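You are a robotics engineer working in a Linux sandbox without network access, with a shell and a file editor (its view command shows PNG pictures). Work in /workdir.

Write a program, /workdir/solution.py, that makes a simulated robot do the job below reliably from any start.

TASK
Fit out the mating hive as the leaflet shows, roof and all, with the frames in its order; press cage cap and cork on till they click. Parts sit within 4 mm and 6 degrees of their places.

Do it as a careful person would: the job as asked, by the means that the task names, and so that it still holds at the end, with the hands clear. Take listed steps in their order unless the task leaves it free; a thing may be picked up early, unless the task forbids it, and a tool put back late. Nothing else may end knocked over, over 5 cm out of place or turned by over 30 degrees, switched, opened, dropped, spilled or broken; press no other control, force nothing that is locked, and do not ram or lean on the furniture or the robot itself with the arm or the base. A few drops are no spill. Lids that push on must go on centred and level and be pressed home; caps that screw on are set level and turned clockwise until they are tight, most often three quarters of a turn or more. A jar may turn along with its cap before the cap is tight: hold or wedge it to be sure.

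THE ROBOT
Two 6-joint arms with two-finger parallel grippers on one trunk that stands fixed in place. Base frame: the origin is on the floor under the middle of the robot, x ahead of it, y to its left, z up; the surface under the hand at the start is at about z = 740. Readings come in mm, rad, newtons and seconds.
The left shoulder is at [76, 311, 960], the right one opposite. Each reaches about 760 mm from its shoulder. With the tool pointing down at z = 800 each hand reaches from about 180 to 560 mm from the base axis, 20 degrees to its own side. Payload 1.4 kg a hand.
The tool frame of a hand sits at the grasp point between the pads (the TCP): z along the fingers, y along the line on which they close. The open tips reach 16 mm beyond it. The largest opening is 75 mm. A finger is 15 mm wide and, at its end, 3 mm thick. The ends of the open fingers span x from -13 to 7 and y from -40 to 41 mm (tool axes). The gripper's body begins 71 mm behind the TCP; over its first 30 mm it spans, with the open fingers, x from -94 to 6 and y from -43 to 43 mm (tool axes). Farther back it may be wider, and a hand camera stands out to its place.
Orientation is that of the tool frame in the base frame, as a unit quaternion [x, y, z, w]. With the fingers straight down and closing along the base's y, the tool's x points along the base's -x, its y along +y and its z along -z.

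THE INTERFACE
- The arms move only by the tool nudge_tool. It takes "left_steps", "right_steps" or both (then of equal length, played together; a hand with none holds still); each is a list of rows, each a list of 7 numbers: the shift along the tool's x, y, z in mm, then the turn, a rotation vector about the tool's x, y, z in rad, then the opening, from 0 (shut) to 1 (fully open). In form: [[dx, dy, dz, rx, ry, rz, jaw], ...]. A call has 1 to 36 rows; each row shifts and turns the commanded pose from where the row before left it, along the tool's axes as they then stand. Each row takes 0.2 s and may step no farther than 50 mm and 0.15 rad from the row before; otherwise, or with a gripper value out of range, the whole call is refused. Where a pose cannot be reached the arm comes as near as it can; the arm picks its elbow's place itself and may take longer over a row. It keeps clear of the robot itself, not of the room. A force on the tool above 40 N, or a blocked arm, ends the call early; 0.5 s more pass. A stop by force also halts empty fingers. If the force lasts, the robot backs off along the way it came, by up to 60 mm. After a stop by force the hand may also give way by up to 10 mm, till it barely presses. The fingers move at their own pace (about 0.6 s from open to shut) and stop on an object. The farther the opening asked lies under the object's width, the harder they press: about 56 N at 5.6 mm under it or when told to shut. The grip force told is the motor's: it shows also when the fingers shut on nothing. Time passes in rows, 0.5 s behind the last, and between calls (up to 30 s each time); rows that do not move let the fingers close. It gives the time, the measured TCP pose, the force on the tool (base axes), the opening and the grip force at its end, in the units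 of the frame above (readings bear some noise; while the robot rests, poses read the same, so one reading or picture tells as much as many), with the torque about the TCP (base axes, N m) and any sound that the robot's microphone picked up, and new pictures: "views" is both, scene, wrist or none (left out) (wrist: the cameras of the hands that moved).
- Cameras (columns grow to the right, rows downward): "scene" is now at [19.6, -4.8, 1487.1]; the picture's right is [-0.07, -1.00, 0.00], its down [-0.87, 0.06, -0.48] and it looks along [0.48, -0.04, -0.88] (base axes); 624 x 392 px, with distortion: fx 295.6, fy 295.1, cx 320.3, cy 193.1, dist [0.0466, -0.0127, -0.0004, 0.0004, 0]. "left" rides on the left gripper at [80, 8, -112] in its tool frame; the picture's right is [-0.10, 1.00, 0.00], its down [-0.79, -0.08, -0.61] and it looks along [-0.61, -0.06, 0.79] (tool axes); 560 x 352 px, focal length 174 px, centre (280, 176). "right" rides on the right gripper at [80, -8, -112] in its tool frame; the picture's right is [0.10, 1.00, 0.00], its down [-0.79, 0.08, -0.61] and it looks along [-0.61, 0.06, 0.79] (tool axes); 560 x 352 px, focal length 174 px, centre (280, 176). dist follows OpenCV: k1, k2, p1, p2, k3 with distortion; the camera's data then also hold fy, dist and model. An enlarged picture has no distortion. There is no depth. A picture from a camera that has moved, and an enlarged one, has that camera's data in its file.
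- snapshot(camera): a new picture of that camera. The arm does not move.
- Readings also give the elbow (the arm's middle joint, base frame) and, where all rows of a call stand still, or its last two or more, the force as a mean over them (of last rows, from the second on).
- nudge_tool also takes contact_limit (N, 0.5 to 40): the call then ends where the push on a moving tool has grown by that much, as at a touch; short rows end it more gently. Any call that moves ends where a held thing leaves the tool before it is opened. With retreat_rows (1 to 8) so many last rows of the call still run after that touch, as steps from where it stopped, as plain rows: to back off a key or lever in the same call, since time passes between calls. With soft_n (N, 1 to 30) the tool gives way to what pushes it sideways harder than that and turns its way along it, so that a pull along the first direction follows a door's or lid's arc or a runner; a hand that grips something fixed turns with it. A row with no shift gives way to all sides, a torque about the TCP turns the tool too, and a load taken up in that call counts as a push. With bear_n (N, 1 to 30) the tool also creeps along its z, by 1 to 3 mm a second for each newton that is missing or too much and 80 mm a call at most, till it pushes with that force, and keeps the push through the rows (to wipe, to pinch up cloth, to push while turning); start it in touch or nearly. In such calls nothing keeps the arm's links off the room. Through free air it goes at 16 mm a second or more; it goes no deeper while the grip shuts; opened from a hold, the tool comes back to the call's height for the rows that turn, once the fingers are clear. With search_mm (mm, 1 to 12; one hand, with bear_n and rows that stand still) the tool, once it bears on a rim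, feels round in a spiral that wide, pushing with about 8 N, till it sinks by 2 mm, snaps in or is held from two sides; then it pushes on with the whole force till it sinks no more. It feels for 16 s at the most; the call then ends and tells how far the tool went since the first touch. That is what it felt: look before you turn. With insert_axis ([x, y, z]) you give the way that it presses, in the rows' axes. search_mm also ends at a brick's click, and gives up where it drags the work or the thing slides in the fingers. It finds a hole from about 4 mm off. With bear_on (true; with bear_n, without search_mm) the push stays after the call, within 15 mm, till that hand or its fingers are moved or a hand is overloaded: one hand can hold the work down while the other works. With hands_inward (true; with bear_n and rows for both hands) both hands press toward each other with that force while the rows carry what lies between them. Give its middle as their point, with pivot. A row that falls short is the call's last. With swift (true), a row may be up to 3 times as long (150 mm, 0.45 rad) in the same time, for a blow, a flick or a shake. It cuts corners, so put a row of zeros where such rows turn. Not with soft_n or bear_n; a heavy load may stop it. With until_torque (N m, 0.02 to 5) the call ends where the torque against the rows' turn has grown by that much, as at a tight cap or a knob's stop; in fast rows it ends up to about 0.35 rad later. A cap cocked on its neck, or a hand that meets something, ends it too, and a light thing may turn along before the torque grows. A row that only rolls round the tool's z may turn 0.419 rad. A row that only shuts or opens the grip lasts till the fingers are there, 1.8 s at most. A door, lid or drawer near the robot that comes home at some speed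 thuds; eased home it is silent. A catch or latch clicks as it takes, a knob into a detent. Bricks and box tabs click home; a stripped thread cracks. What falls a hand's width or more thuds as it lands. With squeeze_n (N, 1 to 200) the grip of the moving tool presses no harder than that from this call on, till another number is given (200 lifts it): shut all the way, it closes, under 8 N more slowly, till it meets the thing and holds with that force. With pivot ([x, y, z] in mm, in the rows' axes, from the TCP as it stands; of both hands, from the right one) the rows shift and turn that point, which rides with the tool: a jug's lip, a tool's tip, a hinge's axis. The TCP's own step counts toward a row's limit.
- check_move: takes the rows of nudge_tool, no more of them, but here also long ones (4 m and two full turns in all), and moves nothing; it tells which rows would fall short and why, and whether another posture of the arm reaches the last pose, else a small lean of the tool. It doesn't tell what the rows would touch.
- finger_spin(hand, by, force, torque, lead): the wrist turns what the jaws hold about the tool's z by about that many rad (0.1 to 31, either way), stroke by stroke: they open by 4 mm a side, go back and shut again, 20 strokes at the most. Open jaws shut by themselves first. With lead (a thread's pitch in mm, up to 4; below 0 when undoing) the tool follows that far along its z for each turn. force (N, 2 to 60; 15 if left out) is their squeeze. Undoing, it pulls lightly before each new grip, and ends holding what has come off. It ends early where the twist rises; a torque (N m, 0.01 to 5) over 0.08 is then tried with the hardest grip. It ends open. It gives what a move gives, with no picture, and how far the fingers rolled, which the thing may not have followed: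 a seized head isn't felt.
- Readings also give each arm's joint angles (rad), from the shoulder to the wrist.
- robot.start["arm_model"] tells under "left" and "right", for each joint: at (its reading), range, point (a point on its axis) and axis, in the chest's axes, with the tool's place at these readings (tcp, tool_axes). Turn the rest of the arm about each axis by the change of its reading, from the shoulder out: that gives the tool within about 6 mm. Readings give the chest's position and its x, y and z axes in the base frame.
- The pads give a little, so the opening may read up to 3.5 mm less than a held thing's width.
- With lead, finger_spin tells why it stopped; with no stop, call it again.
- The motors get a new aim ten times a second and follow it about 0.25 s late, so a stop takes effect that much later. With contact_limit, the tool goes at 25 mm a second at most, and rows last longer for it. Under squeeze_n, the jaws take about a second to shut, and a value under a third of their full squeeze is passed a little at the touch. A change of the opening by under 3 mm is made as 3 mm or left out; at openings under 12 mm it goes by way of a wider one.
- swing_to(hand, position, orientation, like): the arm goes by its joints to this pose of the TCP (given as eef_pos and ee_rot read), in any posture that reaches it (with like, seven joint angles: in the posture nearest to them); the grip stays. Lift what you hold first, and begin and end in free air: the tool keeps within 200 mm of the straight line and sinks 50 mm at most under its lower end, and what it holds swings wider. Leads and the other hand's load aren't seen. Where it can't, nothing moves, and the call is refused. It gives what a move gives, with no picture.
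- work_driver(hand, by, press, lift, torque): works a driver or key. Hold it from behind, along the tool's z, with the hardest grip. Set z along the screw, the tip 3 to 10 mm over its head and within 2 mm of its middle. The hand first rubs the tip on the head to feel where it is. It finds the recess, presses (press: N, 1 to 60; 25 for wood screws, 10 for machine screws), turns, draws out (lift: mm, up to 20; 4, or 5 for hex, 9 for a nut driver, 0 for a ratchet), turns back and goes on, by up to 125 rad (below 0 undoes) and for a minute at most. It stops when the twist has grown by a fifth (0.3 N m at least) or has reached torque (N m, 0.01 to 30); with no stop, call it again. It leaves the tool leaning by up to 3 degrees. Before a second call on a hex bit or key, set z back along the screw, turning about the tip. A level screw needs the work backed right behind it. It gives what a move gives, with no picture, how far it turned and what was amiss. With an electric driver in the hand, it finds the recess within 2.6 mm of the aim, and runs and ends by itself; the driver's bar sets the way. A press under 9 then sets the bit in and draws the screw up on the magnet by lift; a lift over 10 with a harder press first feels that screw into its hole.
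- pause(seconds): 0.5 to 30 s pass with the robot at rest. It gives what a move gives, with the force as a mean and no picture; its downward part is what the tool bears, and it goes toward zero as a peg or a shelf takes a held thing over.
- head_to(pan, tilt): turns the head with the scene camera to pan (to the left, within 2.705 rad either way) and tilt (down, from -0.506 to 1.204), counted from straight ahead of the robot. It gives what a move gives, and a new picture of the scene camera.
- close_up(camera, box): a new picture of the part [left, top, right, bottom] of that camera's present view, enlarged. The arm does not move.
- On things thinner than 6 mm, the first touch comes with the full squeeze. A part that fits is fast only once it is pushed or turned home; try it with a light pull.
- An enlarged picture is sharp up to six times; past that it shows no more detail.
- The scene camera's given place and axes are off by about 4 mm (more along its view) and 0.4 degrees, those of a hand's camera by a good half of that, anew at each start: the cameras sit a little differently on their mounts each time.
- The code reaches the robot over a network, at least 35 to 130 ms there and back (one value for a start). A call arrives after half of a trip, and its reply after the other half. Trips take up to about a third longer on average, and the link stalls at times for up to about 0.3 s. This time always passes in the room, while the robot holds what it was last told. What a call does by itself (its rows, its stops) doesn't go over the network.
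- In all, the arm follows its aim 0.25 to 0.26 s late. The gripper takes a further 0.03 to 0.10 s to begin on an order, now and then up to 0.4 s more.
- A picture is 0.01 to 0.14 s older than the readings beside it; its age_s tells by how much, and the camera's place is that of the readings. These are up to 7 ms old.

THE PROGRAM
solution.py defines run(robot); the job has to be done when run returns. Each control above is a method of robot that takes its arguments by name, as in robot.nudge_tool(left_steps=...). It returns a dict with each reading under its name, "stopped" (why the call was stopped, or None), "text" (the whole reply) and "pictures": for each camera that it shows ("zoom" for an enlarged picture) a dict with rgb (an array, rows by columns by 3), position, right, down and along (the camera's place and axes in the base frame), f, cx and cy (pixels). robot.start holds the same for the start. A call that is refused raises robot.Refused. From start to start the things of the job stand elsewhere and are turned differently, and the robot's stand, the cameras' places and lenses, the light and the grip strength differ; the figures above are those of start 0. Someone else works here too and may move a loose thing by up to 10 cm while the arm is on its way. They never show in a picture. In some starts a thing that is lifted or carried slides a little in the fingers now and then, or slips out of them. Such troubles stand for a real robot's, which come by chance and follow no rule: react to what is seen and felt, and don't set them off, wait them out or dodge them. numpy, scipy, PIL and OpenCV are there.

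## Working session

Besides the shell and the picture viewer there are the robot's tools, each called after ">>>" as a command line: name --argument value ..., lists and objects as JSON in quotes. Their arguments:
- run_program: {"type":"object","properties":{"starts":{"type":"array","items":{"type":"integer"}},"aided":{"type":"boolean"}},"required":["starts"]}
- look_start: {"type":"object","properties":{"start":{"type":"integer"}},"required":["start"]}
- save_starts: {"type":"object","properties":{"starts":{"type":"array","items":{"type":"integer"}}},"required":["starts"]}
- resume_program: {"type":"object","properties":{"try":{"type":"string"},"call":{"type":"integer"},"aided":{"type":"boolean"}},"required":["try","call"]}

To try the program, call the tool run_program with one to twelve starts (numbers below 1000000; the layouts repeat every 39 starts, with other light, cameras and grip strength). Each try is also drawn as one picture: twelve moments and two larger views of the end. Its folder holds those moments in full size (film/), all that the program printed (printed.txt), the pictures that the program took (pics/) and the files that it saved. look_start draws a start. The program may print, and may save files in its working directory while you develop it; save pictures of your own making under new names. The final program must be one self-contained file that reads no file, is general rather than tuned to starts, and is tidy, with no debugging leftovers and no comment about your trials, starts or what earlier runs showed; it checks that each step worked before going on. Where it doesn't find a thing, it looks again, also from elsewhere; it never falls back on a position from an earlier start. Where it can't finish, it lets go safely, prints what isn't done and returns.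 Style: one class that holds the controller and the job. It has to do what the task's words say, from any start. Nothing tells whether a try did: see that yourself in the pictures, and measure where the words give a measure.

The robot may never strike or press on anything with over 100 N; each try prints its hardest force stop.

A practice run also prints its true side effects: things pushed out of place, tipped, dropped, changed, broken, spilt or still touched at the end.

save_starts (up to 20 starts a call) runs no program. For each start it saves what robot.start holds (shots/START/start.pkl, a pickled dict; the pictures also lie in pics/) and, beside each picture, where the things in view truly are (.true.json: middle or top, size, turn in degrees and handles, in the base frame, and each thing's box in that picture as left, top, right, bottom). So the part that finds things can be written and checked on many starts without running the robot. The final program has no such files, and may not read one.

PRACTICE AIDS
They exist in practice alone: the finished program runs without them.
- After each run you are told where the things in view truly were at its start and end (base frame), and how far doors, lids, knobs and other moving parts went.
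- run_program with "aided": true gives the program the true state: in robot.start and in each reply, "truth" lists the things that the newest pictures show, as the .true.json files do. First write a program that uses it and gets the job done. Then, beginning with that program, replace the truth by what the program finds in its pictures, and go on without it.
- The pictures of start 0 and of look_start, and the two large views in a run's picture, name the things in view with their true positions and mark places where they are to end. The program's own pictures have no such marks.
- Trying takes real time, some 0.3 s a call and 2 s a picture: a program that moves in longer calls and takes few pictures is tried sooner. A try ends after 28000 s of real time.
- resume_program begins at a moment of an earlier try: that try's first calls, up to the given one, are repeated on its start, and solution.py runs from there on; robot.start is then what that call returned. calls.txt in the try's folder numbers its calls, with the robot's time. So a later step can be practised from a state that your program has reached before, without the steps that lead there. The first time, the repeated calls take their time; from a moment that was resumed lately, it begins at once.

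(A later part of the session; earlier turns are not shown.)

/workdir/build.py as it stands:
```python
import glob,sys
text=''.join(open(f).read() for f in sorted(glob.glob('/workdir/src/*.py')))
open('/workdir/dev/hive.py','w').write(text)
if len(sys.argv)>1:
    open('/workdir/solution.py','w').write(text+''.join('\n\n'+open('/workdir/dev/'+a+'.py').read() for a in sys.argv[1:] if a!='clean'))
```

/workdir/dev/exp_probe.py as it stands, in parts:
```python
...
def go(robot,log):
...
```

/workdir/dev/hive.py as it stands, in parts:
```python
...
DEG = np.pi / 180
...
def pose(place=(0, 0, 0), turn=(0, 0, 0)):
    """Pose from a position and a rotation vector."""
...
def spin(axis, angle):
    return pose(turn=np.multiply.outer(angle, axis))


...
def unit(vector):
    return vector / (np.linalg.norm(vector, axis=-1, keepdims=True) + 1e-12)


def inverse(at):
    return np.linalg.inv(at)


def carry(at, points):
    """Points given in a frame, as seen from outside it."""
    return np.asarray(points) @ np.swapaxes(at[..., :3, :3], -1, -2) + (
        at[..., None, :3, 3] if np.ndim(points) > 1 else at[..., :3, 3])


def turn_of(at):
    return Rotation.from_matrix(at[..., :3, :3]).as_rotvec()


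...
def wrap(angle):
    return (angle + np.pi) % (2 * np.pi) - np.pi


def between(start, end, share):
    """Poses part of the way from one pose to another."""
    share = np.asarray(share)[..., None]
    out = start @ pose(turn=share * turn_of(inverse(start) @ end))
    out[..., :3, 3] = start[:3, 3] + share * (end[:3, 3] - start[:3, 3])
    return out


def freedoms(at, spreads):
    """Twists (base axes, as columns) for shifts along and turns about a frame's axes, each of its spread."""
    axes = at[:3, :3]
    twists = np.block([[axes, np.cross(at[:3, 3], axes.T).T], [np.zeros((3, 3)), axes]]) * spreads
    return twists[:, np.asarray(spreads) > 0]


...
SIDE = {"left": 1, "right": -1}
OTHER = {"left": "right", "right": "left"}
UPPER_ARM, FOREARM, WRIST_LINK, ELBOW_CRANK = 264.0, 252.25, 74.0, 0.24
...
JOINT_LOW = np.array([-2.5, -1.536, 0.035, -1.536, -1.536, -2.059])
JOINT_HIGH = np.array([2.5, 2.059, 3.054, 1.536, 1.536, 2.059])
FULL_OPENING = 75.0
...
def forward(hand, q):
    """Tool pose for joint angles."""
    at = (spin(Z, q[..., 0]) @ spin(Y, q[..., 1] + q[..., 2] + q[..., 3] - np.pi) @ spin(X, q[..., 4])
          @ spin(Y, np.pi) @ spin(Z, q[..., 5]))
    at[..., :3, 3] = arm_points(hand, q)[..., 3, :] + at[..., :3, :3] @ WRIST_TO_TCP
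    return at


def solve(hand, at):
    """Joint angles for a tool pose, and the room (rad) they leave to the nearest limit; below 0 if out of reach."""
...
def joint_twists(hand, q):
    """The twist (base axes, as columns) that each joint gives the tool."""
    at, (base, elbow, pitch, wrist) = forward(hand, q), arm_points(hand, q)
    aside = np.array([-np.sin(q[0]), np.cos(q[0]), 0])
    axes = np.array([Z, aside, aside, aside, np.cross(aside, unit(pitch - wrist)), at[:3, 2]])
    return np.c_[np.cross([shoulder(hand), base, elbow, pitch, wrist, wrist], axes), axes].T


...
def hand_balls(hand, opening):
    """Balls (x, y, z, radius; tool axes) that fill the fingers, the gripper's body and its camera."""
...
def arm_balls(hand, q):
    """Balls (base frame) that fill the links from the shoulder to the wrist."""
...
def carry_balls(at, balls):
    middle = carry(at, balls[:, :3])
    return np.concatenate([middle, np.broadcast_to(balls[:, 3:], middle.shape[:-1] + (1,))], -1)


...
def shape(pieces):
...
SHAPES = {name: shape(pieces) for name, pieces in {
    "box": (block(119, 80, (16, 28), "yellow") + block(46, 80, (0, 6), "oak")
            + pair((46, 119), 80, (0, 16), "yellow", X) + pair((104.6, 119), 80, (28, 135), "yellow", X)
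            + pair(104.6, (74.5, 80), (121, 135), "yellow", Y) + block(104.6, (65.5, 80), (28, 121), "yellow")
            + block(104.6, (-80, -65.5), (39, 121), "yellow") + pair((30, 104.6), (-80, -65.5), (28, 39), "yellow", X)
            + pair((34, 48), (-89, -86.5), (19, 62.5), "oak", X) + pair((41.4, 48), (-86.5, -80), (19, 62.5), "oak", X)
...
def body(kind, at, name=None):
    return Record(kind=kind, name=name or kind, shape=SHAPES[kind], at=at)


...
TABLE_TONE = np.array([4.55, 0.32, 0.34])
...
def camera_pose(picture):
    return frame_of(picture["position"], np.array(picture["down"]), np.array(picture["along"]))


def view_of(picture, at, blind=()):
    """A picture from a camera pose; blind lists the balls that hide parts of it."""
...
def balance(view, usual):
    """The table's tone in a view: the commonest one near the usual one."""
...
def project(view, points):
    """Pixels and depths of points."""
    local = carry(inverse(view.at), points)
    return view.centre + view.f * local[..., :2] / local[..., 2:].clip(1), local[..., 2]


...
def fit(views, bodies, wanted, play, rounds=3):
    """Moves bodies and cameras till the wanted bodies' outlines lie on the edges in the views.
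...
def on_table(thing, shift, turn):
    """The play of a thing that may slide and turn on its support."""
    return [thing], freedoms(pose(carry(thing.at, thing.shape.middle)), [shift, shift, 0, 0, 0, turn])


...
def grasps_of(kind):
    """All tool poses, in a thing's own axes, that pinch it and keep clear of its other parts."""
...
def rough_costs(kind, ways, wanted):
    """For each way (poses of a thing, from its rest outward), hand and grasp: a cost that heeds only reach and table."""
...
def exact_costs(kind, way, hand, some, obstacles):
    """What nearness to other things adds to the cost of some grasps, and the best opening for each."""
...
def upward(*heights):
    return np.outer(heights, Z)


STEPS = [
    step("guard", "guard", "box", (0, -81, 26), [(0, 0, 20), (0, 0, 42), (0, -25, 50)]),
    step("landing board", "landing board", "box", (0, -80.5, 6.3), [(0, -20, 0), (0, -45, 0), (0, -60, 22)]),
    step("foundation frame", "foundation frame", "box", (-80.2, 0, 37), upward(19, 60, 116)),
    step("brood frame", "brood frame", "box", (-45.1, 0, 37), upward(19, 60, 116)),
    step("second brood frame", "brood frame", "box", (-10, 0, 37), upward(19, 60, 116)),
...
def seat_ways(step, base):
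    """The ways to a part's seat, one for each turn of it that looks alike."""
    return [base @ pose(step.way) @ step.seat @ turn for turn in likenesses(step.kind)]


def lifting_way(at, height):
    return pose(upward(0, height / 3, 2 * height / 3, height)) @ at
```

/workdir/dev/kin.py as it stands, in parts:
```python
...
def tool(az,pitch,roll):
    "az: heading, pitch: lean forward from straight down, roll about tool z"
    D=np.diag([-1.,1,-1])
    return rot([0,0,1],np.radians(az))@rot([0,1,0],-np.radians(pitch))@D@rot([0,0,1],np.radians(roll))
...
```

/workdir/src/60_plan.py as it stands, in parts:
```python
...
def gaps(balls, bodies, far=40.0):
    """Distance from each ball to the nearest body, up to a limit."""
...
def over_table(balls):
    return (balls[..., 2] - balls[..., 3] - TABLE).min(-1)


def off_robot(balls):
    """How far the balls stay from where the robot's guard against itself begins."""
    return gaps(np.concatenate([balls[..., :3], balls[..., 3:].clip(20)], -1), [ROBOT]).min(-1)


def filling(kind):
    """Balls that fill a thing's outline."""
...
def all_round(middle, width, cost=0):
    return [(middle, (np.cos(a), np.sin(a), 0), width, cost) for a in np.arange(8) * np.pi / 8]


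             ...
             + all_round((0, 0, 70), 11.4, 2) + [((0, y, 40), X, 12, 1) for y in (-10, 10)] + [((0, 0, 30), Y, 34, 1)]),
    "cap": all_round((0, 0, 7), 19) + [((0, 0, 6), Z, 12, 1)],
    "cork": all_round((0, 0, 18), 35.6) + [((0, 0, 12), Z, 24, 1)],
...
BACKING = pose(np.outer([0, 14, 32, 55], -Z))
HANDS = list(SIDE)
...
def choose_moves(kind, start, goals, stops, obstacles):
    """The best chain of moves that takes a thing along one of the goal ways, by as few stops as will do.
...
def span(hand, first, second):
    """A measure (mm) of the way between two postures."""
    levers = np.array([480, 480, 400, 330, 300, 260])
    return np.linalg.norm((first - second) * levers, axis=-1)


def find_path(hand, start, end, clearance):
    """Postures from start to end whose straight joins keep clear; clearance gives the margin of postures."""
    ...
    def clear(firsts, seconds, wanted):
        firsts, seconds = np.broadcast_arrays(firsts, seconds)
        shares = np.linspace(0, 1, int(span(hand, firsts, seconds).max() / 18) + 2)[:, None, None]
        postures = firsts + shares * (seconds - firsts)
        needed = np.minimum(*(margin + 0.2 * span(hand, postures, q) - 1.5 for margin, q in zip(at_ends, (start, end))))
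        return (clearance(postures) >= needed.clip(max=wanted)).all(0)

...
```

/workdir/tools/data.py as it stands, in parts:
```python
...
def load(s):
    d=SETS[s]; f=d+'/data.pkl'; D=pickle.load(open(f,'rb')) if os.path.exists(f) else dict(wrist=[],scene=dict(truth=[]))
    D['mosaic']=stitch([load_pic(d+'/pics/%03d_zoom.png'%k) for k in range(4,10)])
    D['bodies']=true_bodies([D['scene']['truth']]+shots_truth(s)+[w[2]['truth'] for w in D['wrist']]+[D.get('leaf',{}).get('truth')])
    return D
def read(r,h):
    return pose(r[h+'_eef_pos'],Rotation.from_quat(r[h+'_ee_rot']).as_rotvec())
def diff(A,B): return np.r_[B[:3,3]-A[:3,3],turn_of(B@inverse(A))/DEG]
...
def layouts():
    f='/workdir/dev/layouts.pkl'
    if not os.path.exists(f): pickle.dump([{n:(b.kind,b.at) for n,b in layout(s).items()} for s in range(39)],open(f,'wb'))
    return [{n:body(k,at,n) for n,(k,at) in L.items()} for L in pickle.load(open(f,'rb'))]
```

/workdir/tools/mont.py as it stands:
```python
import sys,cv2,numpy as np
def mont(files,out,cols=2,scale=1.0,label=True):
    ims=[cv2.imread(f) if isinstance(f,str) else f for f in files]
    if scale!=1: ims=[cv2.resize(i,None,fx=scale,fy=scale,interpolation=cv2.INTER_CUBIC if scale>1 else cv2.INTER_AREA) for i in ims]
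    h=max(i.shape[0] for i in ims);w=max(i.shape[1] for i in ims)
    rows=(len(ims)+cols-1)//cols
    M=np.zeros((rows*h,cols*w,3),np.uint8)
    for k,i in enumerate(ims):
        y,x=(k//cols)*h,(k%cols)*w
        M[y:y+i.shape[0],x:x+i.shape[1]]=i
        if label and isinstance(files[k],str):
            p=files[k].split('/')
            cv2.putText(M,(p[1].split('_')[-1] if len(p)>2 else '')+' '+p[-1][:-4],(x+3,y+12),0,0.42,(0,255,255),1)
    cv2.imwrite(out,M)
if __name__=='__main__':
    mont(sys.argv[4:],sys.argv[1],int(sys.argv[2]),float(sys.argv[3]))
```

```bash
cd /workdir && cat > src/68_control.py <<'E'
# ---------------------------------------------------------------- steering a soft arm
# An arm's error has 18 parts: each joint's fixed offset and passing drift, then its camera's shift and turn.

SLACK = np.array([0.25, 1.1, 0.9, 1.1, 0.8, 0.85]) * DEG  # how far friction holds each joint behind its aim
JUMP = np.array([0.1, 0.17, 0.2, 0.27, 0.13, 0.12]) * DEG  # how unevenly each joint slips
DRIFT = 0.25 * DEG
ERROR_SPREADS = np.r_[np.array([1.0, 1.8, 2.0, 2.2, 2.0, 2.2]) * DEG, np.full(6, DRIFT), 2, 2, 2, np.full(3, 0.3 * DEG)]
JOINT_CHOICES = np.array(list(product((0, 1), repeat=6)), float)


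def joints_of(reply, hand):
    q, side = reply[hand + "_joint angles"], SIDE[hand]
    return np.array([-side * q[0], q[1], q[3], q[4], side * (q[5] - np.pi / 2), -side * q[6]])


def new_arm(hand, start):
    q = joints_of(start, hand)
    usual = solve(hand, pose((400, 150 * SIDE[hand], 820), (0, np.pi, 0)))[0]
    tip = np.c_[point_rates(hand, usual, forward(hand, usual)[:3, 3])[:3], np.zeros((3, 12))]
    return Record(hand=hand, q=q, aim=q, slack=SLACK.copy(), sag=np.zeros(6), jaw=FULL_OPENING, opening=FULL_OPENING,
                  mount=inverse(forward(hand, q)) @ camera_pose(start["pictures"][hand]), error=np.zeros(18),
                  doubt=np.linalg.inv(np.diag(ERROR_SPREADS ** -2.0) + tip.T @ tip / 7 ** 2), table=TABLE_TONE,
                  held=None, grip=None, parked=False)


def offsets_of(arm):
    return arm.error[:6] + arm.error[6:12]


def tool_of(arm):
    return forward(arm.hand, arm.q + offsets_of(arm))


def eye_of(arm):
    return tool_of(arm) @ arm.mount @ pose(arm.error[12:15], arm.error[15:])


def note_posture(arm, q):
    """Takes new joint readings; the drift of a joint that has moved is no longer known."""
    kept = np.r_[np.ones(6), np.exp(-np.abs(q - arm.q) / 0.15), np.ones(6)]
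    arm.q, arm.error = q, arm.error * kept
    arm.doubt = arm.doubt * np.outer(kept, kept) + np.diag((1 - kept ** 2) * DRIFT ** 2 + (0.015 * ERROR_SPREADS) ** 2)


def eye_play(arm):
    """The twists by which a hand's camera may be off, and the arm's error that goes with each."""
    joints = joint_twists(arm.hand, arm.q + offsets_of(arm))
    rates = np.c_[joints, joints, freedoms(eye_of(arm), np.ones(6))]
    twists = np.linalg.cholesky(rates @ arm.doubt @ rates.T)
    return twists, np.linalg.solve(twists, rates @ arm.doubt).T


def point_rates(hand, q, point):
    """How each joint shifts a point that rides on the tool, and how it turns the tool."""
    twists = joint_twists(hand, q)
    return np.r_[twists[:3] + np.cross(twists[3:].T, point).T, twists[3:]]


def rows_through(poses, jaw):
    """Rows for nudge_tool that lead through poses."""
    rows = []
    for start, end in zip(poses, poses[1:]):
        count = int(max(np.linalg.norm(end[:3, 3] - start[:3, 3]) / 48, np.linalg.norm(turn_of(inverse(start) @ end)) / 0.145))
        marks = between(start, end, np.linspace(0, 1, count + 2))
        steps = inverse(marks[:-1]) @ marks[1:]
        rows += np.c_[steps[:, :3, 3], turn_of(steps), np.full(count + 1, jaw / FULL_OPENING)].tolist()
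    return rows


def paced(hand, path, speed):
    """A posture for each row along a path, at a speed in mm a row, easing in and out."""
    lengths = np.r_[0, np.cumsum(span(hand, path[:-1], path[1:]) + 1e-6)]
    tools = forward(hand, path)
    travel = max(np.linalg.norm(np.diff(tools[:, :3, 3], axis=0), axis=1).sum(), 0.6 * lengths[-1])
    count = int(travel / speed) + 2
    strides = np.minimum(np.arange(count) + 0.8, np.arange(count)[::-1] + 0.5).clip(max=2.5)
    marks = np.cumsum(strides) / strides.sum() * lengths[-1]
    return np.array([np.interp(marks, lengths, angles) for angles in path.T]).T


def aims_for(arm, path):
    """Aims that run ahead of a path by as much as friction holds the joints back; and how each joint ends."""
    reached, senses = arm.q, [np.zeros(6)]
    for q in path:
        moved = np.abs(q - reached) > 0.0014
        senses.append(np.where(moved, np.sign(q - reached), senses[-1]))
        reached = np.where(moved, q, reached)
    senses = np.array(senses[1:] + senses[-1:])
    leads = np.where(senses == 0, 0.6 * (arm.aim - arm.q - arm.sag), senses * arm.slack)
    leads[0] *= 0.75
    return np.r_[[arm.q], path] + arm.sag + leads, senses[-1]


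def correction(arm, goal, point, weights):
    """The weighted miss of a point on the tool, and an aim that mends it with the joints that suit best."""
    at = tool_of(arm)
    miss = weights @ np.r_[carry(goal, point) - carry(at, point), turn_of(goal @ inverse(at))]
    rates = weights @ point_rates(arm.hand, arm.q + offsets_of(arm), carry(at, point))
    chosen = rates * JOINT_CHOICES[:, None]
    turns = np.linalg.solve(np.swapaxes(chosen, 1, 2) @ chosen + 60 * np.eye(6), (miss @ chosen)[..., None])[..., 0]
    left = ((miss - turns @ rates.T) ** 2).sum(1) + 0.5 * JOINT_CHOICES @ ((rates * JUMP) ** 2).sum(0)
    turn, lead = turns[1 + left[1:].argmin()], arm.aim - arm.q - arm.sag
    sense = np.sign(turn)
    lead = np.where(sense == 0, 0.6 * lead, np.where(lead * sense > 0.6 * arm.slack, lead, 0.7 * sense * arm.slack))
    return np.linalg.norm(miss), arm.q + turn + arm.sag + lead


def miss_weights(axis, along, radius):
    """Weights for a miss: less along an axis than across it, and a turn counts by how far it moves a radius."""
    weights = np.diag([1.0, 1, 1, radius, radius, radius])
    weights[:3, :3] -= (1 - along) * np.outer(axis, axis)
    return weights


E
cat > src/70_robot.py <<'E'
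# ---------------------------------------------------------------- the controller and the job

PARKING = {hand: pose((130, 560 * side, 1000), (0, np.pi, 0)) for hand, side in SIDE.items()}


class HiveFitter:
    """Keeps track of the arms and of the things on the table, and fits out the hive."""

    def __init__(self, robot):
        self.robot = robot
        self.arms = {hand: new_arm(hand, robot.start) for hand in HANDS}
        self.head = Record(error=pose(), table=TABLE_TONE, picture=None)
        self.things = {}
        self.seated = set()
        self.sounds = ""

    # ------------------------------------------------------------ moving

    def order(self, control, **arguments):
        """Calls one of the robot's controls and takes in the readings."""
        try:
            reply = getattr(self.robot, control)(**arguments)
        except self.robot.Refused as refusal:
            raise RuntimeError(f"{control} was refused: {refusal}") from refusal
        for hand, arm in self.arms.items():
            if hand + "_opening" in reply:
                note_posture(arm, joints_of(reply, hand))
                arm.opening = reply[hand + "_opening"]
                if arm.held:
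                    arm.held.at = tool_of(arm) @ arm.grip
        self.sounds += reply.get("text", "")
        return reply

    def swing(self, arm, aim):
        at = forward(arm.hand, aim)
        self.order("swing_to", hand=arm.hand, position=at[:3, 3].tolist(),
                   orientation=Rotation.from_matrix(at[:3, :3]).as_quat().tolist())
        arm.aim = aim

    def relax(self, arm):
        """Sets an arm's aim to where it is, so that it presses on nothing."""
        self.swing(arm, (arm.q + arm.sag).clip(JOINT_LOW + 0.02, JOINT_HIGH - 0.02))

    def nudge(self, arm, aims, **options):
        aims = np.clip(aims, np.maximum(JOINT_LOW + 0.012, [-9, -9, ELBOW_CRANK + 0.1, -9, -9, -9]), JOINT_HIGH - 0.012)
        rows = rows_through(forward(arm.hand, np.r_[[arm.aim], aims]), arm.jaw)
        arm.aim, arm.parked = aims[-1], False
        for first in range(0, len(rows), 36):
            reply = self.order("nudge_tool", **{arm.hand + "_steps": rows[first:first + 36]}, **options)
            if reply["stopped"]:
                self.relax(arm)
                raise RuntimeError(f"the {arm.hand} arm was stopped: {reply['stopped']}")
        return reply

    def drive(self, arm, path, speed, free=True):
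        """Leads an arm along postures; in free air it learns how far its joints lag."""
        start = arm.q
        aims, senses = aims_for(arm, paced(arm.hand, np.r_[[start], path - offsets_of(arm)], speed))
        self.nudge(arm, aims)
        if free:
            lag = (arm.aim - arm.q - arm.sag - senses * arm.slack) * (senses * (arm.q - start) > 0.03)
            arm.slack = (arm.slack + 0.1 * senses * lag).clip(0.5 * SLACK, 2 * SLACK)
            arm.sag = arm.sag + (0.5 if arm.held else 0.1) * lag

    def glide(self, arm, poses, speed=12, free=True):
        """Leads the tool in straight lines through poses."""
        corners = [tool_of(arm), *poses]
        line = np.concatenate([between(a, b, np.linspace(0, 1, 7)[1:]) for a, b in zip(corners, corners[1:])])
        path, room = solve(arm.hand, line)
        if room.min() < -0.03:
            raise RuntimeError(f"the {arm.hand} arm doesn't reach")
        self.drive(arm, path, speed, free)

    def settle(self, arm, goal, point, weights, within, tries=5):
        """Corrects the arm till a point on the tool is where the goal would put it."""
        for _ in range(tries):
            miss, aim = correction(arm, goal, point, weights)
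            if miss < within:
                return
            self.nudge(arm, [(arm.aim + aim) / 2, aim])

    def obstacles(self, *but):
        return [thing for thing in self.things.values() if not any(thing is other for other in but)]

    def travel(self, arm, goal, opening=None):
        """Takes the tool through free air to a pose, the other arm out of its way."""
        if goal is not PARKING[arm.hand]:
            self.park(self.arms[OTHER[arm.hand]])
        arm.jaw = arm.jaw if opening is None else opening
        own, obstacles = hand_balls(arm.hand, max(arm.opening, arm.jaw)), self.obstacles(arm.held)
        if arm.held:
            own = np.r_[own, carry_balls(arm.grip, filling(arm.held.kind))]

        def clearance(postures):
            balls = np.concatenate([carry_balls(forward(arm.hand, postures), own),
                                    arm_balls(arm.hand, postures)[..., 3:, :]], -2)
            sides = (780 - np.abs(balls[..., 1]) - balls[..., 3]).min(-1)
            return np.min([gaps(balls, obstacles).min(-1), over_table(balls), off_robot(balls) + 12, sides], axis=0)

        end, room = solve(arm.hand, goal)
        path = find_path(arm.hand, arm.q + offsets_of(arm), end, clearance) if room > 0 else None
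        if path is None:
            raise RuntimeError(f"the {arm.hand} arm finds no way")
        self.drive(arm, np.concatenate([np.linspace(a, b, 6)[1:] for a, b in zip(path, path[1:])]), 26 if arm.held else 34)

    def park(self, arm):
        if not arm.parked:
            self.travel(arm, PARKING[arm.hand])
            arm.parked = True

    def set_jaws(self, arm, opening, **options):
        arm.jaw = min(opening, FULL_OPENING)
        self.nudge(arm, [arm.aim] * 2, **options)

E
cat > src/72_look.py <<'E'
    # ------------------------------------------------------------ looking

    def blind_balls(self):
        return np.concatenate([np.r_[carry_balls(tool_of(arm), hand_balls(hand, arm.opening)) + [0, 0, 0, 2],
                                     arm_balls(hand, arm.q + offsets_of(arm)) + [0, 0, 0, 12]]
                               for hand, arm in self.arms.items()])

    def hand_view(self, arm):
        picture = self.order("snapshot", camera=arm.hand)["pictures"][arm.hand]
        view = view_of(picture, eye_of(arm), self.blind_balls())
        view.table = arm.table = balance(view, arm.table)
        return view

    def match(self, view, eye_twists, held=None, unsure=(), loose=()):
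        """Fits a view's camera and the things in it to each other.

        Unsure things may have slid, loose ones may also be tilted or raised. What the view doesn't bear
        out stays as it was known.
        """
        def distance(thing):
            pixels, depth = project(view, carry(thing.at, np.r_[thing.shape.hull, [thing.shape.middle]]))
            inside = (depth > 20) & ((pixels > 0) & (pixels < view.size)).all(1)
            return depth[inside].min() if inside.any() else np.inf

        chief = [thing for thing in [held, *unsure, *loose] if thing]
        others = sorted((thing for thing in self.obstacles(*chief) if thing.kind != "leaflet"), key=distance)
        wanted = chief + [thing for thing in others[:8] if distance(thing) < 2.5 * view.f]
        play, before = [([view] + [held] * bool(held), eye_twists)], [thing.at for thing in wanted]
        hive = [thing for thing in self.obstacles(held) if thing.name in self.seated or thing.name == "box"]
        for thing in wanted:
            middle, radius = pose(carry(thing.at, thing.shape.middle)), np.linalg.norm(thing.shape.half)
            if thing is held:
                arm = next(arm for arm in self.arms.values() if arm.held is held)
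                play.append(([thing], freedoms(tool_of(arm), [3, 1.5, 3, 2 * DEG, 5 * DEG, 2 * DEG])))
            elif any(thing is other for other in loose):
                play.append(([thing], freedoms(middle, [3, 3, 3] + [3 / radius] * 3)))
            else:
                spread = 3 if any(thing is other for other in unsure) else 0.8
                members, twists = on_table(thing, spread, spread / radius)
                play.append((hive if thing.name == "box" else members, twists))
        result = fit([view], list(self.things.values()), wanted, play)
        for thing, at in zip(wanted, before):
            share, count = result.borne[thing.name]
            if (share < 0.25 or count < 20) and thing is not held and not any(thing is other for other in hive):
                thing.at = at
        return result

    def look(self, arm, unsure=(), loose=()):
        """Takes a picture from a hand and learns from it where the hand, its load and the things around are."""
        view = self.hand_view(arm)
        twists, errors = eye_play(arm)
        result = self.match(view, twists, arm.held, unsure, loose)
        arm.error = arm.error + errors @ result.amounts[:6]
        arm.doubt = arm.doubt - 0.9 * errors @ (np.eye(6) - result.covariance[:6, :6]) @ errors.T
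        if arm.held:
            arm.grip = inverse(tool_of(arm)) @ arm.held.at
        view.borne = result.borne
        return view

E
cat > src/75_handle.py <<'E'
    # ------------------------------------------------------------ taking and putting

    def take(self, thing, move):
        """Grasps a thing and lifts it clear."""
        arm = self.arms[move.hand]
        way = inverse(thing.at) @ move.leave
        self.travel(arm, thing.at @ move.tool @ BACKING[-1], move.openings[0])
        self.look(arm, unsure=[thing])
        goal = thing.at @ move.tool
        weights = miss_weights(goal[:3, 2], 0.6, 25)
        self.glide(arm, [goal @ BACKING[2]])
        self.settle(arm, goal @ BACKING[2], 8 * Z, weights, 2)
        self.glide(arm, [goal], 8)
        self.settle(arm, goal, 8 * Z, weights, 1.6, 3)
        self.set_jaws(arm, 0)
        if abs(arm.opening - move.width + 1) > 3.5:
            raise RuntimeError(f"the {thing.name} isn't between the fingers")
        arm.held, arm.grip = thing, inverse(tool_of(arm)) @ thing.at
        arm.grip = pose(-carry(arm.grip, move.tool[:3, 3]) * Y) @ arm.grip
        self.glide(arm, pose(upward(*(thing.at @ way)[1:, 2, 3] - thing.at[2, 3])) @ tool_of(arm))

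    def let_go(self, arm, opening):
        """Opens the fingers and draws them back."""
        self.relax(arm)
        arm.held = None
        self.set_jaws(arm, opening)
        arm.sag = np.zeros(6)
        self.glide(arm, tool_of(arm) @ BACKING[1:])

    def put(self, thing, move, base):
        """Brings a held thing along its way to its rest, and lets go."""
        arm, way = self.arms[move.hand], inverse(base.at) @ move.join

        def tool_for(index):
            return base.at @ way[index] @ inverse(arm.grip)

        inward = unit(move.join[0, :3, 3] - move.join[1, :3, 3])
        weights = miss_weights(inward, 0.35, 0.7 * np.linalg.norm(thing.shape.half[:2]))
        self.travel(arm, tool_for(-1))
        self.look(arm, unsure=[base])
        point = carry(arm.grip, move.point)
        self.glide(arm, [tool_for(-1), *[tool_for(k) for k in range(len(way) - 2, move.mouth - 1, -1)]])
        self.settle(arm, tool_for(move.mouth), point, weights, 2, 3)
        self.look(arm)
        point = carry(arm.grip, move.point)
        self.settle(arm, tool_for(move.mouth), point, weights, 0.9, 6)
        self.insert(arm, move, [tool_for(k) for k in range(move.mouth - 1, -1, -1)], inward)
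        self.let_go(arm, move.openings[1])
        return self.look(arm, loose=[thing])

    def insert(self, arm, move, poses, inward):
        self.glide(arm, [*poses, pose(2 * inward) @ poses[-1]], 4, free=False)

E
cat > dev/hooks.py <<'E'


import pickle, time, traceback, json
np.set_printoptions(precision=1,suppress=True,linewidth=200)
KIND={'hive box':'box','mouse guard':'guard','frame feeder':'feeder','feeder float':'float','queen cage':'cage','cage cap':'cap','feed cork':'cork','hive roof':'roof','frame rack':'rack'}
def dd(A,B): return np.r_[B[:3,3]-A[:3,3],turn_of(B@inverse(A))/DEG]
class Dev(HiveFitter):
    def __init__(s,robot):
        super().__init__(robot); s.f=open('log.txt','w'); s.log=[]; s.t=0; s.n=0; s.truth={}; s.t0=time.time(); s.looks=[]
    def say(s,*a): print('%d|%.0f'%(s.n,s.t),*a,file=s.f,flush=True)
    def order(s,control,**k):
        q0={h:a.q for h,a in s.arms.items()}; r=super().order(control,**k); s.n+=1; s.t=r.get('time_s',s.t); s.reply=r
        extra=[l for l in r.get('text','').split('\n') if l and not l.startswith(('time_s','left_','right_','chest','head pan','left joints','right joints'))]
        if r.get('stopped') or (extra and control not in('snapshot','close_up')): s.say('   !',control,r.get('stopped'),extra)
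        if r.get('truth'): s.truth=r['truth']
        s.log.append((control,{h:(a.aim,a.q,a.opening,a.held and a.held.name,a.sag,a.slack,r.get(h+'_contact_force')) for h,a in s.arms.items()},s.t))
        return r
    def true_rel(s,thing,base='box'):
        "estimate minus truth of a thing's middle, relative to the box where it is seen"
        def T(th):
            c=[t for t in s.truth or [] if KIND.get(t['name'],t['name'])==th.kind]
            return min(c,key=lambda t:np.linalg.norm(t['centre']-carry(th.at,th.shape.middle))) if c else None
        t=T(thing)
        if not t: return ''
        e=carry(thing.at,thing.shape.middle)-t['centre']; b=s.things.get(base); tb=b and T(b); out='err%s tilt %s/%.0f'%(e,t['tilt'],np.arccos(thing.at[2,2].clip(-1,1))/DEG)
        if tb and thing is not b:
            eb=carry(b.at,b.shape.middle)-tb['centre']; loc=(np.array(t['centre'])-tb['centre'])@spin(Z,tb['yaw']*DEG)[:3,:3]+b.shape.middle-thing.shape.middle
            out+=' rel%s'%(e-eb)+(' TRUE in box %s yaw %.0f'%(loc,wrap((t['yaw']-tb['yaw'])*DEG)/DEG) if np.linalg.norm(loc[:2])<170 else '')
        return out
    def look(s,arm,unsure=(),loose=()):
        e0=eye_of(arm); g0=arm.grip if arm.held else None; pre={n:(t.kind,t.at) for n,t in s.things.items()}; pa=pickle.dumps({k:v for k,v in vars(arm).items() if k!='held'})
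        v=super().look(arm,unsure,loose); ch=[t for t in [arm.held,*unsure,*loose] if t]
        s.looks.append(dict(n=s.n,pre=pre,arm=pa,held=arm.held and arm.held.name,unsure=[t.name for t in unsure],loose=[t.name for t in loose],seated=set(s.seated),at=v.at,blind=v.blind,table=v.table,post={n:(t.kind,t.at) for n,t in s.things.items()},truth=s.truth))
        s.say('  look',arm.hand[0],dd(e0,eye_of(arm)),'' if g0 is None else 'grip%s'%dd(g0,arm.grip),' '.join('%s %.2f/%d'%(n[:4],*b) for n,b in v.borne.items()),'\n      ',' ; '.join(t.name+' '+s.true_rel(t) for t in ch))
        return v
    def settle(s,arm,goal,point,weights,within,tries=5):
        m0=correction(arm,goal,point,weights)[0]; n=s.n; super().settle(arm,goal,point,weights,within,tries)
        s.say('  settle %.1f -> %.1f in %d'%(m0,correction(arm,goal,point,weights)[0],s.n-n))
    def take(s,thing,move):
        s.say('TAKE',thing.name,move.hand,'cost %.1f'%move.cost,'open',move.openings,'tool',move.tool[:3,3],'z',(thing.at@move.tool)[:3,2]*10); super().take(thing,move); s.say('  opening',s.arms[move.hand].opening)
    def close(s):
        pickle.dump(dict(log=s.log,looks=s.looks),open('data.pkl','wb')); s.say('real %.0f'%(time.time()-s.t0))
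    def from_truth(s,start):
        L=pickle.load(open('/workdir/dev/layouts.pkl','rb'))
        b=[t for t in s.robot.start['truth'] if t['name']=='hive box'][0]['centre']
        W=min(L,key=lambda W:np.linalg.norm(carry(W['box'][1],SHAPES['box'].middle)-b))
        s.things={n:body(k,at,n) for n,(k,at) in W.items()}
        for a in s.arms.values(): s.swing(a,solve(a.hand,PARKING[a.hand])[0]); a.parked=True
def main(robot,job):
    d=Dev(robot)
    try: job(d)
    except Exception: d.say(traceback.format_exc()); print('CRASH',traceback.format_exc()[-300:])
    finally: d.close()
E
cat > dev/exp1.py <<'E'
def job(d):
    d.from_truth(0)
    for h in HANDS:
        a=d.arms[h]; b=d.things['box'].at[:3,3]
        for p,pitch in (([b[0]-120,b[1]+150*SIDE[h],1010],.3),):
            az=np.arctan2(p[1]-300*SIDE[h],p[0]-60); d.travel(a,pose(p)@spin(Z,az)@spin(Y,np.pi-pitch)); d.look(a); d.look(a)
    for st in STEPS[2:]:
        th=d.things[st.name]; base=d.things[st.base]; t=time.time()
        racked='frame' in st.kind or th.at[2,3]>745
        ch=choose_moves(st.kind,lifting_way(th.at,112 if racked else 30),seat_ways(st,base.at),lambda:[],d.obstacles(th))
        d.say('STEP',st.name,'plan %.1fs'%(time.time()-t))
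        if not ch: d.say('no plan'); continue
        m=ch[0]; m.point=np.array([0,0,84. if 'frame' in st.kind or st.kind=='feeder' else 0]); m.mouth={'float':2,'cage':2,'roof':2}.get(st.kind,1)
        try:
            d.take(th,m); d.put(th,m,base); d.seated.add(th.name); d.say('  RESULT',min([dd(w[0],th.at) for w in seat_ways(st,base.at)],key=lambda e:abs(e[5])))
        except RuntimeError as e:
            d.say('  TROUBLE',e); a=d.arms[m.hand]; d.let_go(a,m.openings[0])
def run(robot): main(robot,job)
E
python3 - <<'E'
s=open('/workdir/src/60_plan.py').read()
s=s.replace('all_round((0, 0, 7), 19)','all_round((0, 0, 9), 19)')
open('/workdir/src/60_plan.py','w').write(s)
E
python3 build.py hooks exp1 && cat > tools/p2.py <<'E'
from data import *
Ls=layouts()
for s in map(int,sys.argv[1:]):
    W=Ls[s]; line=''
    for st in STEPS:
        if st.name not in W: continue
        th=W[st.name]; racked='frame' in st.kind or (st.kind=='feeder' and th.at[2,3]>745); t=time.time(); ways=seat_ways(st,W[st.base].at)
        ch=choose_moves(st.kind,lifting_way(th.at,112 if racked else 30),ways,lambda:[],[o for o in W.values() if o is not th])
        line+=' %s:%s'%(st.name[:4],'%s%.1f'%(ch[0].hand[0],ch[0].cost) if ch else '--')+('(%.0fs)'%(time.time()-t) if time.time()-t>3 else '')
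        th.at=ways[0][0]
    print(s,line)
E
cd tools; python3 p2.py 0 2 9 10 11 20 24 26 29 31 34 35
```

```text
0  guar:-- land:-- foun:l3.0 broo:l2.8 seco:l2.1 hone:l2.9 feed:r3.5 floa:-- crow:r7.1 cage:-- cork:-- cap:r5.0 roof:r4.8
2  guar:-- land:-- foun:l3.4 broo:l3.4 seco:l2.4 hone:-- feed:-- floa:-- crow:r4.1 cage:-- cork:-- cap:-- roof:--
9  guar:-- land:-- foun:l3.2 broo:l2.7 seco:l1.6 hone:l4.0 feed:l6.1 floa:-- crow:r2.5 cage:-- cork:-- cap:r4.6 roof:r2.4
10  guar:-- land:-- foun:-- broo:l3.7 seco:-- hone:-- feed:r5.7 floa:-- crow:r6.6 cage:-- cork:-- cap:r4.1 roof:r2.6
11  guar:-- land:-- foun:l3.1 broo:l2.4 seco:l1.9 hone:l3.1 feed:l8.3 floa:-- crow:r2.9 cage:-- cork:-- cap:r10.0 roof:r2.5
20  guar:-- land:-- foun:l3.1 broo:l2.1 seco:l1.6 hone:l1.6 feed:l3.2 floa:-- crow:l3.3 cage:-- cork:-- cap:l4.8 roof:r2.9
24  guar:-- land:-- foun:l3.1 broo:l2.7 seco:l2.0 hone:l2.4 feed:l7.1 floa:-- crow:r2.4 cage:-- cork:-- cap:l4.5 roof:r5.2
26  guar:-- land:-- foun:l3.4 broo:l3.3 seco:l6.0 hone:-- feed:-- floa:-- crow:r6.9 cage:-- cork:-- cap:r4.4 roof:r4.7
29  guar:-- land:-- foun:l3.1 broo:l2.5 seco:l2.0 hone:l3.6 feed:-- floa:-- crow:r2.4 cage:-- cork:-- cap:r6.5 roof:r3.0
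31  guar:-- land:-- foun:l3.4 broo:l3.0 seco:l5.9 hone:l8.4 feed:l4.9 floa:-- crow:r6.2 cage:-- cork:-- cap:r4.7 roof:r2.4
34  guar:-- land:-- foun:l5.3 broo:l6.0 seco:-- hone:-- feed:-- floa:-- crow:r2.7 cage:-- cork:-- cap:r4.0 roof:r3.8
35  guar:-- land:-- foun:l2.9 broo:l2.0 seco:l1.6 hone:l1.6 feed:l2.8 floa:-- crow:r4.6 cage:-- cork:-- roof:--
```

```bash
cd /workdir/tools && cat > p3.py <<'E'
from data import *
W=layouts()[int(sys.argv[1])]
for st in STEPS:
    th=W[st.name]; ways=seat_ways(st,W[st.base].at); obs=[o for o in W.values() if o is not th]
    if st.name in sys.argv[2:]:
        g=grasps_of(st.kind); c=rough_costs(st.kind,ways[:2],np.ones((2,len(g.tools)),bool))
        for v,way in enumerate(ways[:2]):
          for i,h in enumerate(HANDS):
            some=np.argsort(c[v,i])[:300]; some=some[np.isfinite(c[v,i,some])]
            if not len(some): print(st.name,v,h,'none'); continue
            e=exact_costs(st.kind,way,h,some,obs)[0]; print(st.name,v,h,len(some),np.isfinite(e).sum(),np.sort(e+c[v,i,some])[:3])
            if not np.isfinite(e).any():
              for o in some[:3]:
                b=carry_balls(way[0]@g.tools[o],hand_balls(h,g.widths[o]+9)); d={t.name:gaps(b,[t]) for t in obs}; k=min(d,key=lambda n:d[n].min())
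                print('   ',g.tools[o][:3,3],g.tools[o][:3,2],k,d[k].min().round(1),hand_balls(h,0)[d[k].argmin()],'own',off_robot(b).round())
    th.at=ways[0][0]
E
python3 p3.py 20 float cage cork guard 'landing board'
```

```text
guard 0 left 156 0 [inf inf inf]
    [34. -2. 51.] [ 0.  0. -1.] box -13.0 [-84.  12. -48.  12.] own 40.0
    [22. -2. 48.] [ 0.  0. -1.] box -13.4 [-84.  12. -48.  12.] own 40.0
    [33. -2. 39.] [ 0.  0. -1.] box -15.0 [-82.  30. -69.  14.] own 40.0
guard 0 right 102 0 [inf inf inf]
    [34.21 -2.   50.98] [-0.21  0.   -0.98] box -11.0 [ -3.   -9.5 -33.    9.5] own 40.0
    [-33.79  -2.    50.98] [-0.21  0.   -0.98] box -11.0 [ -3.   -9.5 -33.    9.5] own 40.0
    [-21.79  -2.    47.98] [-0.21  0.   -0.98] box -11.0 [ -3.   -9.5 -33.    9.5] own 40.0
landing board 0 left 14 0 [inf inf inf]
    [  0. -30.  29.] [ 0.  0. -1.] box -25.4 [ -44.    0. -100.   32.] own 33.0
    [  0. -30.  29.] [ 0.  0. -1.] box -13.5 [-31.  30. -69.  14.] own 40.0
    [  0.   -32.08  28.78] [ 0.    0.21 -0.98] box -19.7 [-57.   0. -69.  14.] own 9.0
landing board 0 right 12 0 [inf inf inf]
    [  0. -30.  29.] [ 0.  0. -1.] box -25.4 [ -44.    0. -100.   32.] own 33.0
    [  0. -30.  29.] [ 0.  0. -1.] box -13.5 [-57. -30. -69.  14.] own 40.0
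    [  0.   -32.08  28.78] [ 0.    0.21 -0.98] box -19.7 [-57.   0. -69.  14.] own 9.0
float 0 left 269 1 [6.69  inf  inf]
float 0 right 300 1 [3.97  inf  inf]
float 1 left 269 1 [6.69  inf  inf]
float 1 right 300 1 [3.97  inf  inf]
cage 0 left 114 0 [inf inf inf]
    [ 0.   -0.41 61.91] [ 0.    0.41 -0.91] crown board -4.1 [4. 2. 7. 2.] own 40.0
    [ 0.   -0.59 61.81] [ 0.    0.59 -0.81] crown board -4.2 [4. 2. 7. 2.] own 40.0
    [ 0.   -0.74 61.67] [ 0.    0.74 -0.67] crown board -4.0 [4. 2. 7. 2.] own 40.0
cage 0 right 62 0 [inf inf inf]
    [ 0.   -0.74 61.67] [ 0.    0.74 -0.67] crown board -4.0 [4. 2. 7. 2.] own 40.0
    [ 0.   -0.59 61.81] [ 0.    0.59 -0.81] crown board -4.2 [4. 2. 7. 2.] own 40.0
    [ 0.   -0.87 61.5 ] [ 0.    0.87 -0.5 ] crown board -3.5 [ -5.  12. -48.  12.] own 40.0
cage 1 left 114 0 [inf inf inf]
    [ 0.    0.41 61.91] [ 0.   -0.41 -0.91] crown board -4.1 [4. 2. 7. 2.] own 40.0
    [ 0.    0.59 61.81] [ 0.   -0.59 -0.81] crown board -4.2 [4. 2. 7. 2.] own 40.0
    [ 0.    0.74 61.67] [ 0.   -0.74 -0.67] crown board -4.0 [4. 2. 7. 2.] own 40.0
cage 1 right 62 0 [inf inf inf]
    [ 0.    0.74 61.67] [ 0.   -0.74 -0.67] crown board -4.0 [4. 2. 7. 2.] own 40.0
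    [ 0.    0.59 61.81] [ 0.   -0.59 -0.81] crown board -4.2 [4. 2. 7. 2.] own 40.0
    [ 0.    0.87 61.5 ] [ 0.   -0.87 -0.5 ] crown board -3.5 [ -5.  12. -48.  12.] own 40.0
cork 0 left 124 0 [inf inf inf]
    [-0.22 -0.54 18.81] [ 0.22  0.54 -0.81] crown board -3.3 [ 0.   1.5 14.5  1.5] own 40.0
    [ 0.   -0.59 18.81] [ 0.    0.59 -0.81] crown board -3.3 [ 0.   1.5 14.5  1.5] own 40.0
    [-0.54 -0.22 18.81] [ 0.54  0.22 -0.81] crown board -3.3 [ 0.   1.5 14.5  1.5] own 40.0
cork 0 right 137 0 [inf inf inf]
    [ 0.29 -0.29 18.91] [-0.29  0.29 -0.91] crown board -3.7 [-4.5  1.5 14.5  1.5] own 40.0
    [ 0.16 -0.38 18.91] [-0.16  0.38 -0.91] crown board -3.7 [-4.5  1.5 14.5  1.5] own 40.0
    [ 0.   -0.41 18.91] [ 0.    0.41 -0.91] crown board -3.7 [-4.5  1.5 14.5  1.5] own 40.0
cork 1 left 130 0 [inf inf inf]
    [-0.22 -0.54 18.81] [ 0.22  0.54 -0.81] crown board -3.3 [ 0.   1.5 14.5  1.5] own 40.0
    [-0.42 -0.42 18.81] [ 0.42  0.42 -0.81] crown board -3.3 [ 0.   1.5 14.5  1.5] own 40.0
    [-0.59  0.   18.81] [ 0.59 -0.   -0.81] crown board -3.3 [ 0.   1.5 14.5  1.5] own 40.0
cork 1 right 157 0 [inf inf inf]
    [ 0.   -0.41 18.91] [ 0.    0.41 -0.91] crown board -3.7 [-4.5  1.5 14.5  1.5] own 40.0
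    [ 0.16 -0.38 18.91] [-0.16  0.38 -0.91] crown board -3.7 [-4.5  1.5 14.5  1.5] own 40.0
    [ 0.29 -0.29 18.91] [-0.29  0.29 -0.91] crown board -3.7 [-4.5  1.5 14.5  1.5] own 40.0
```

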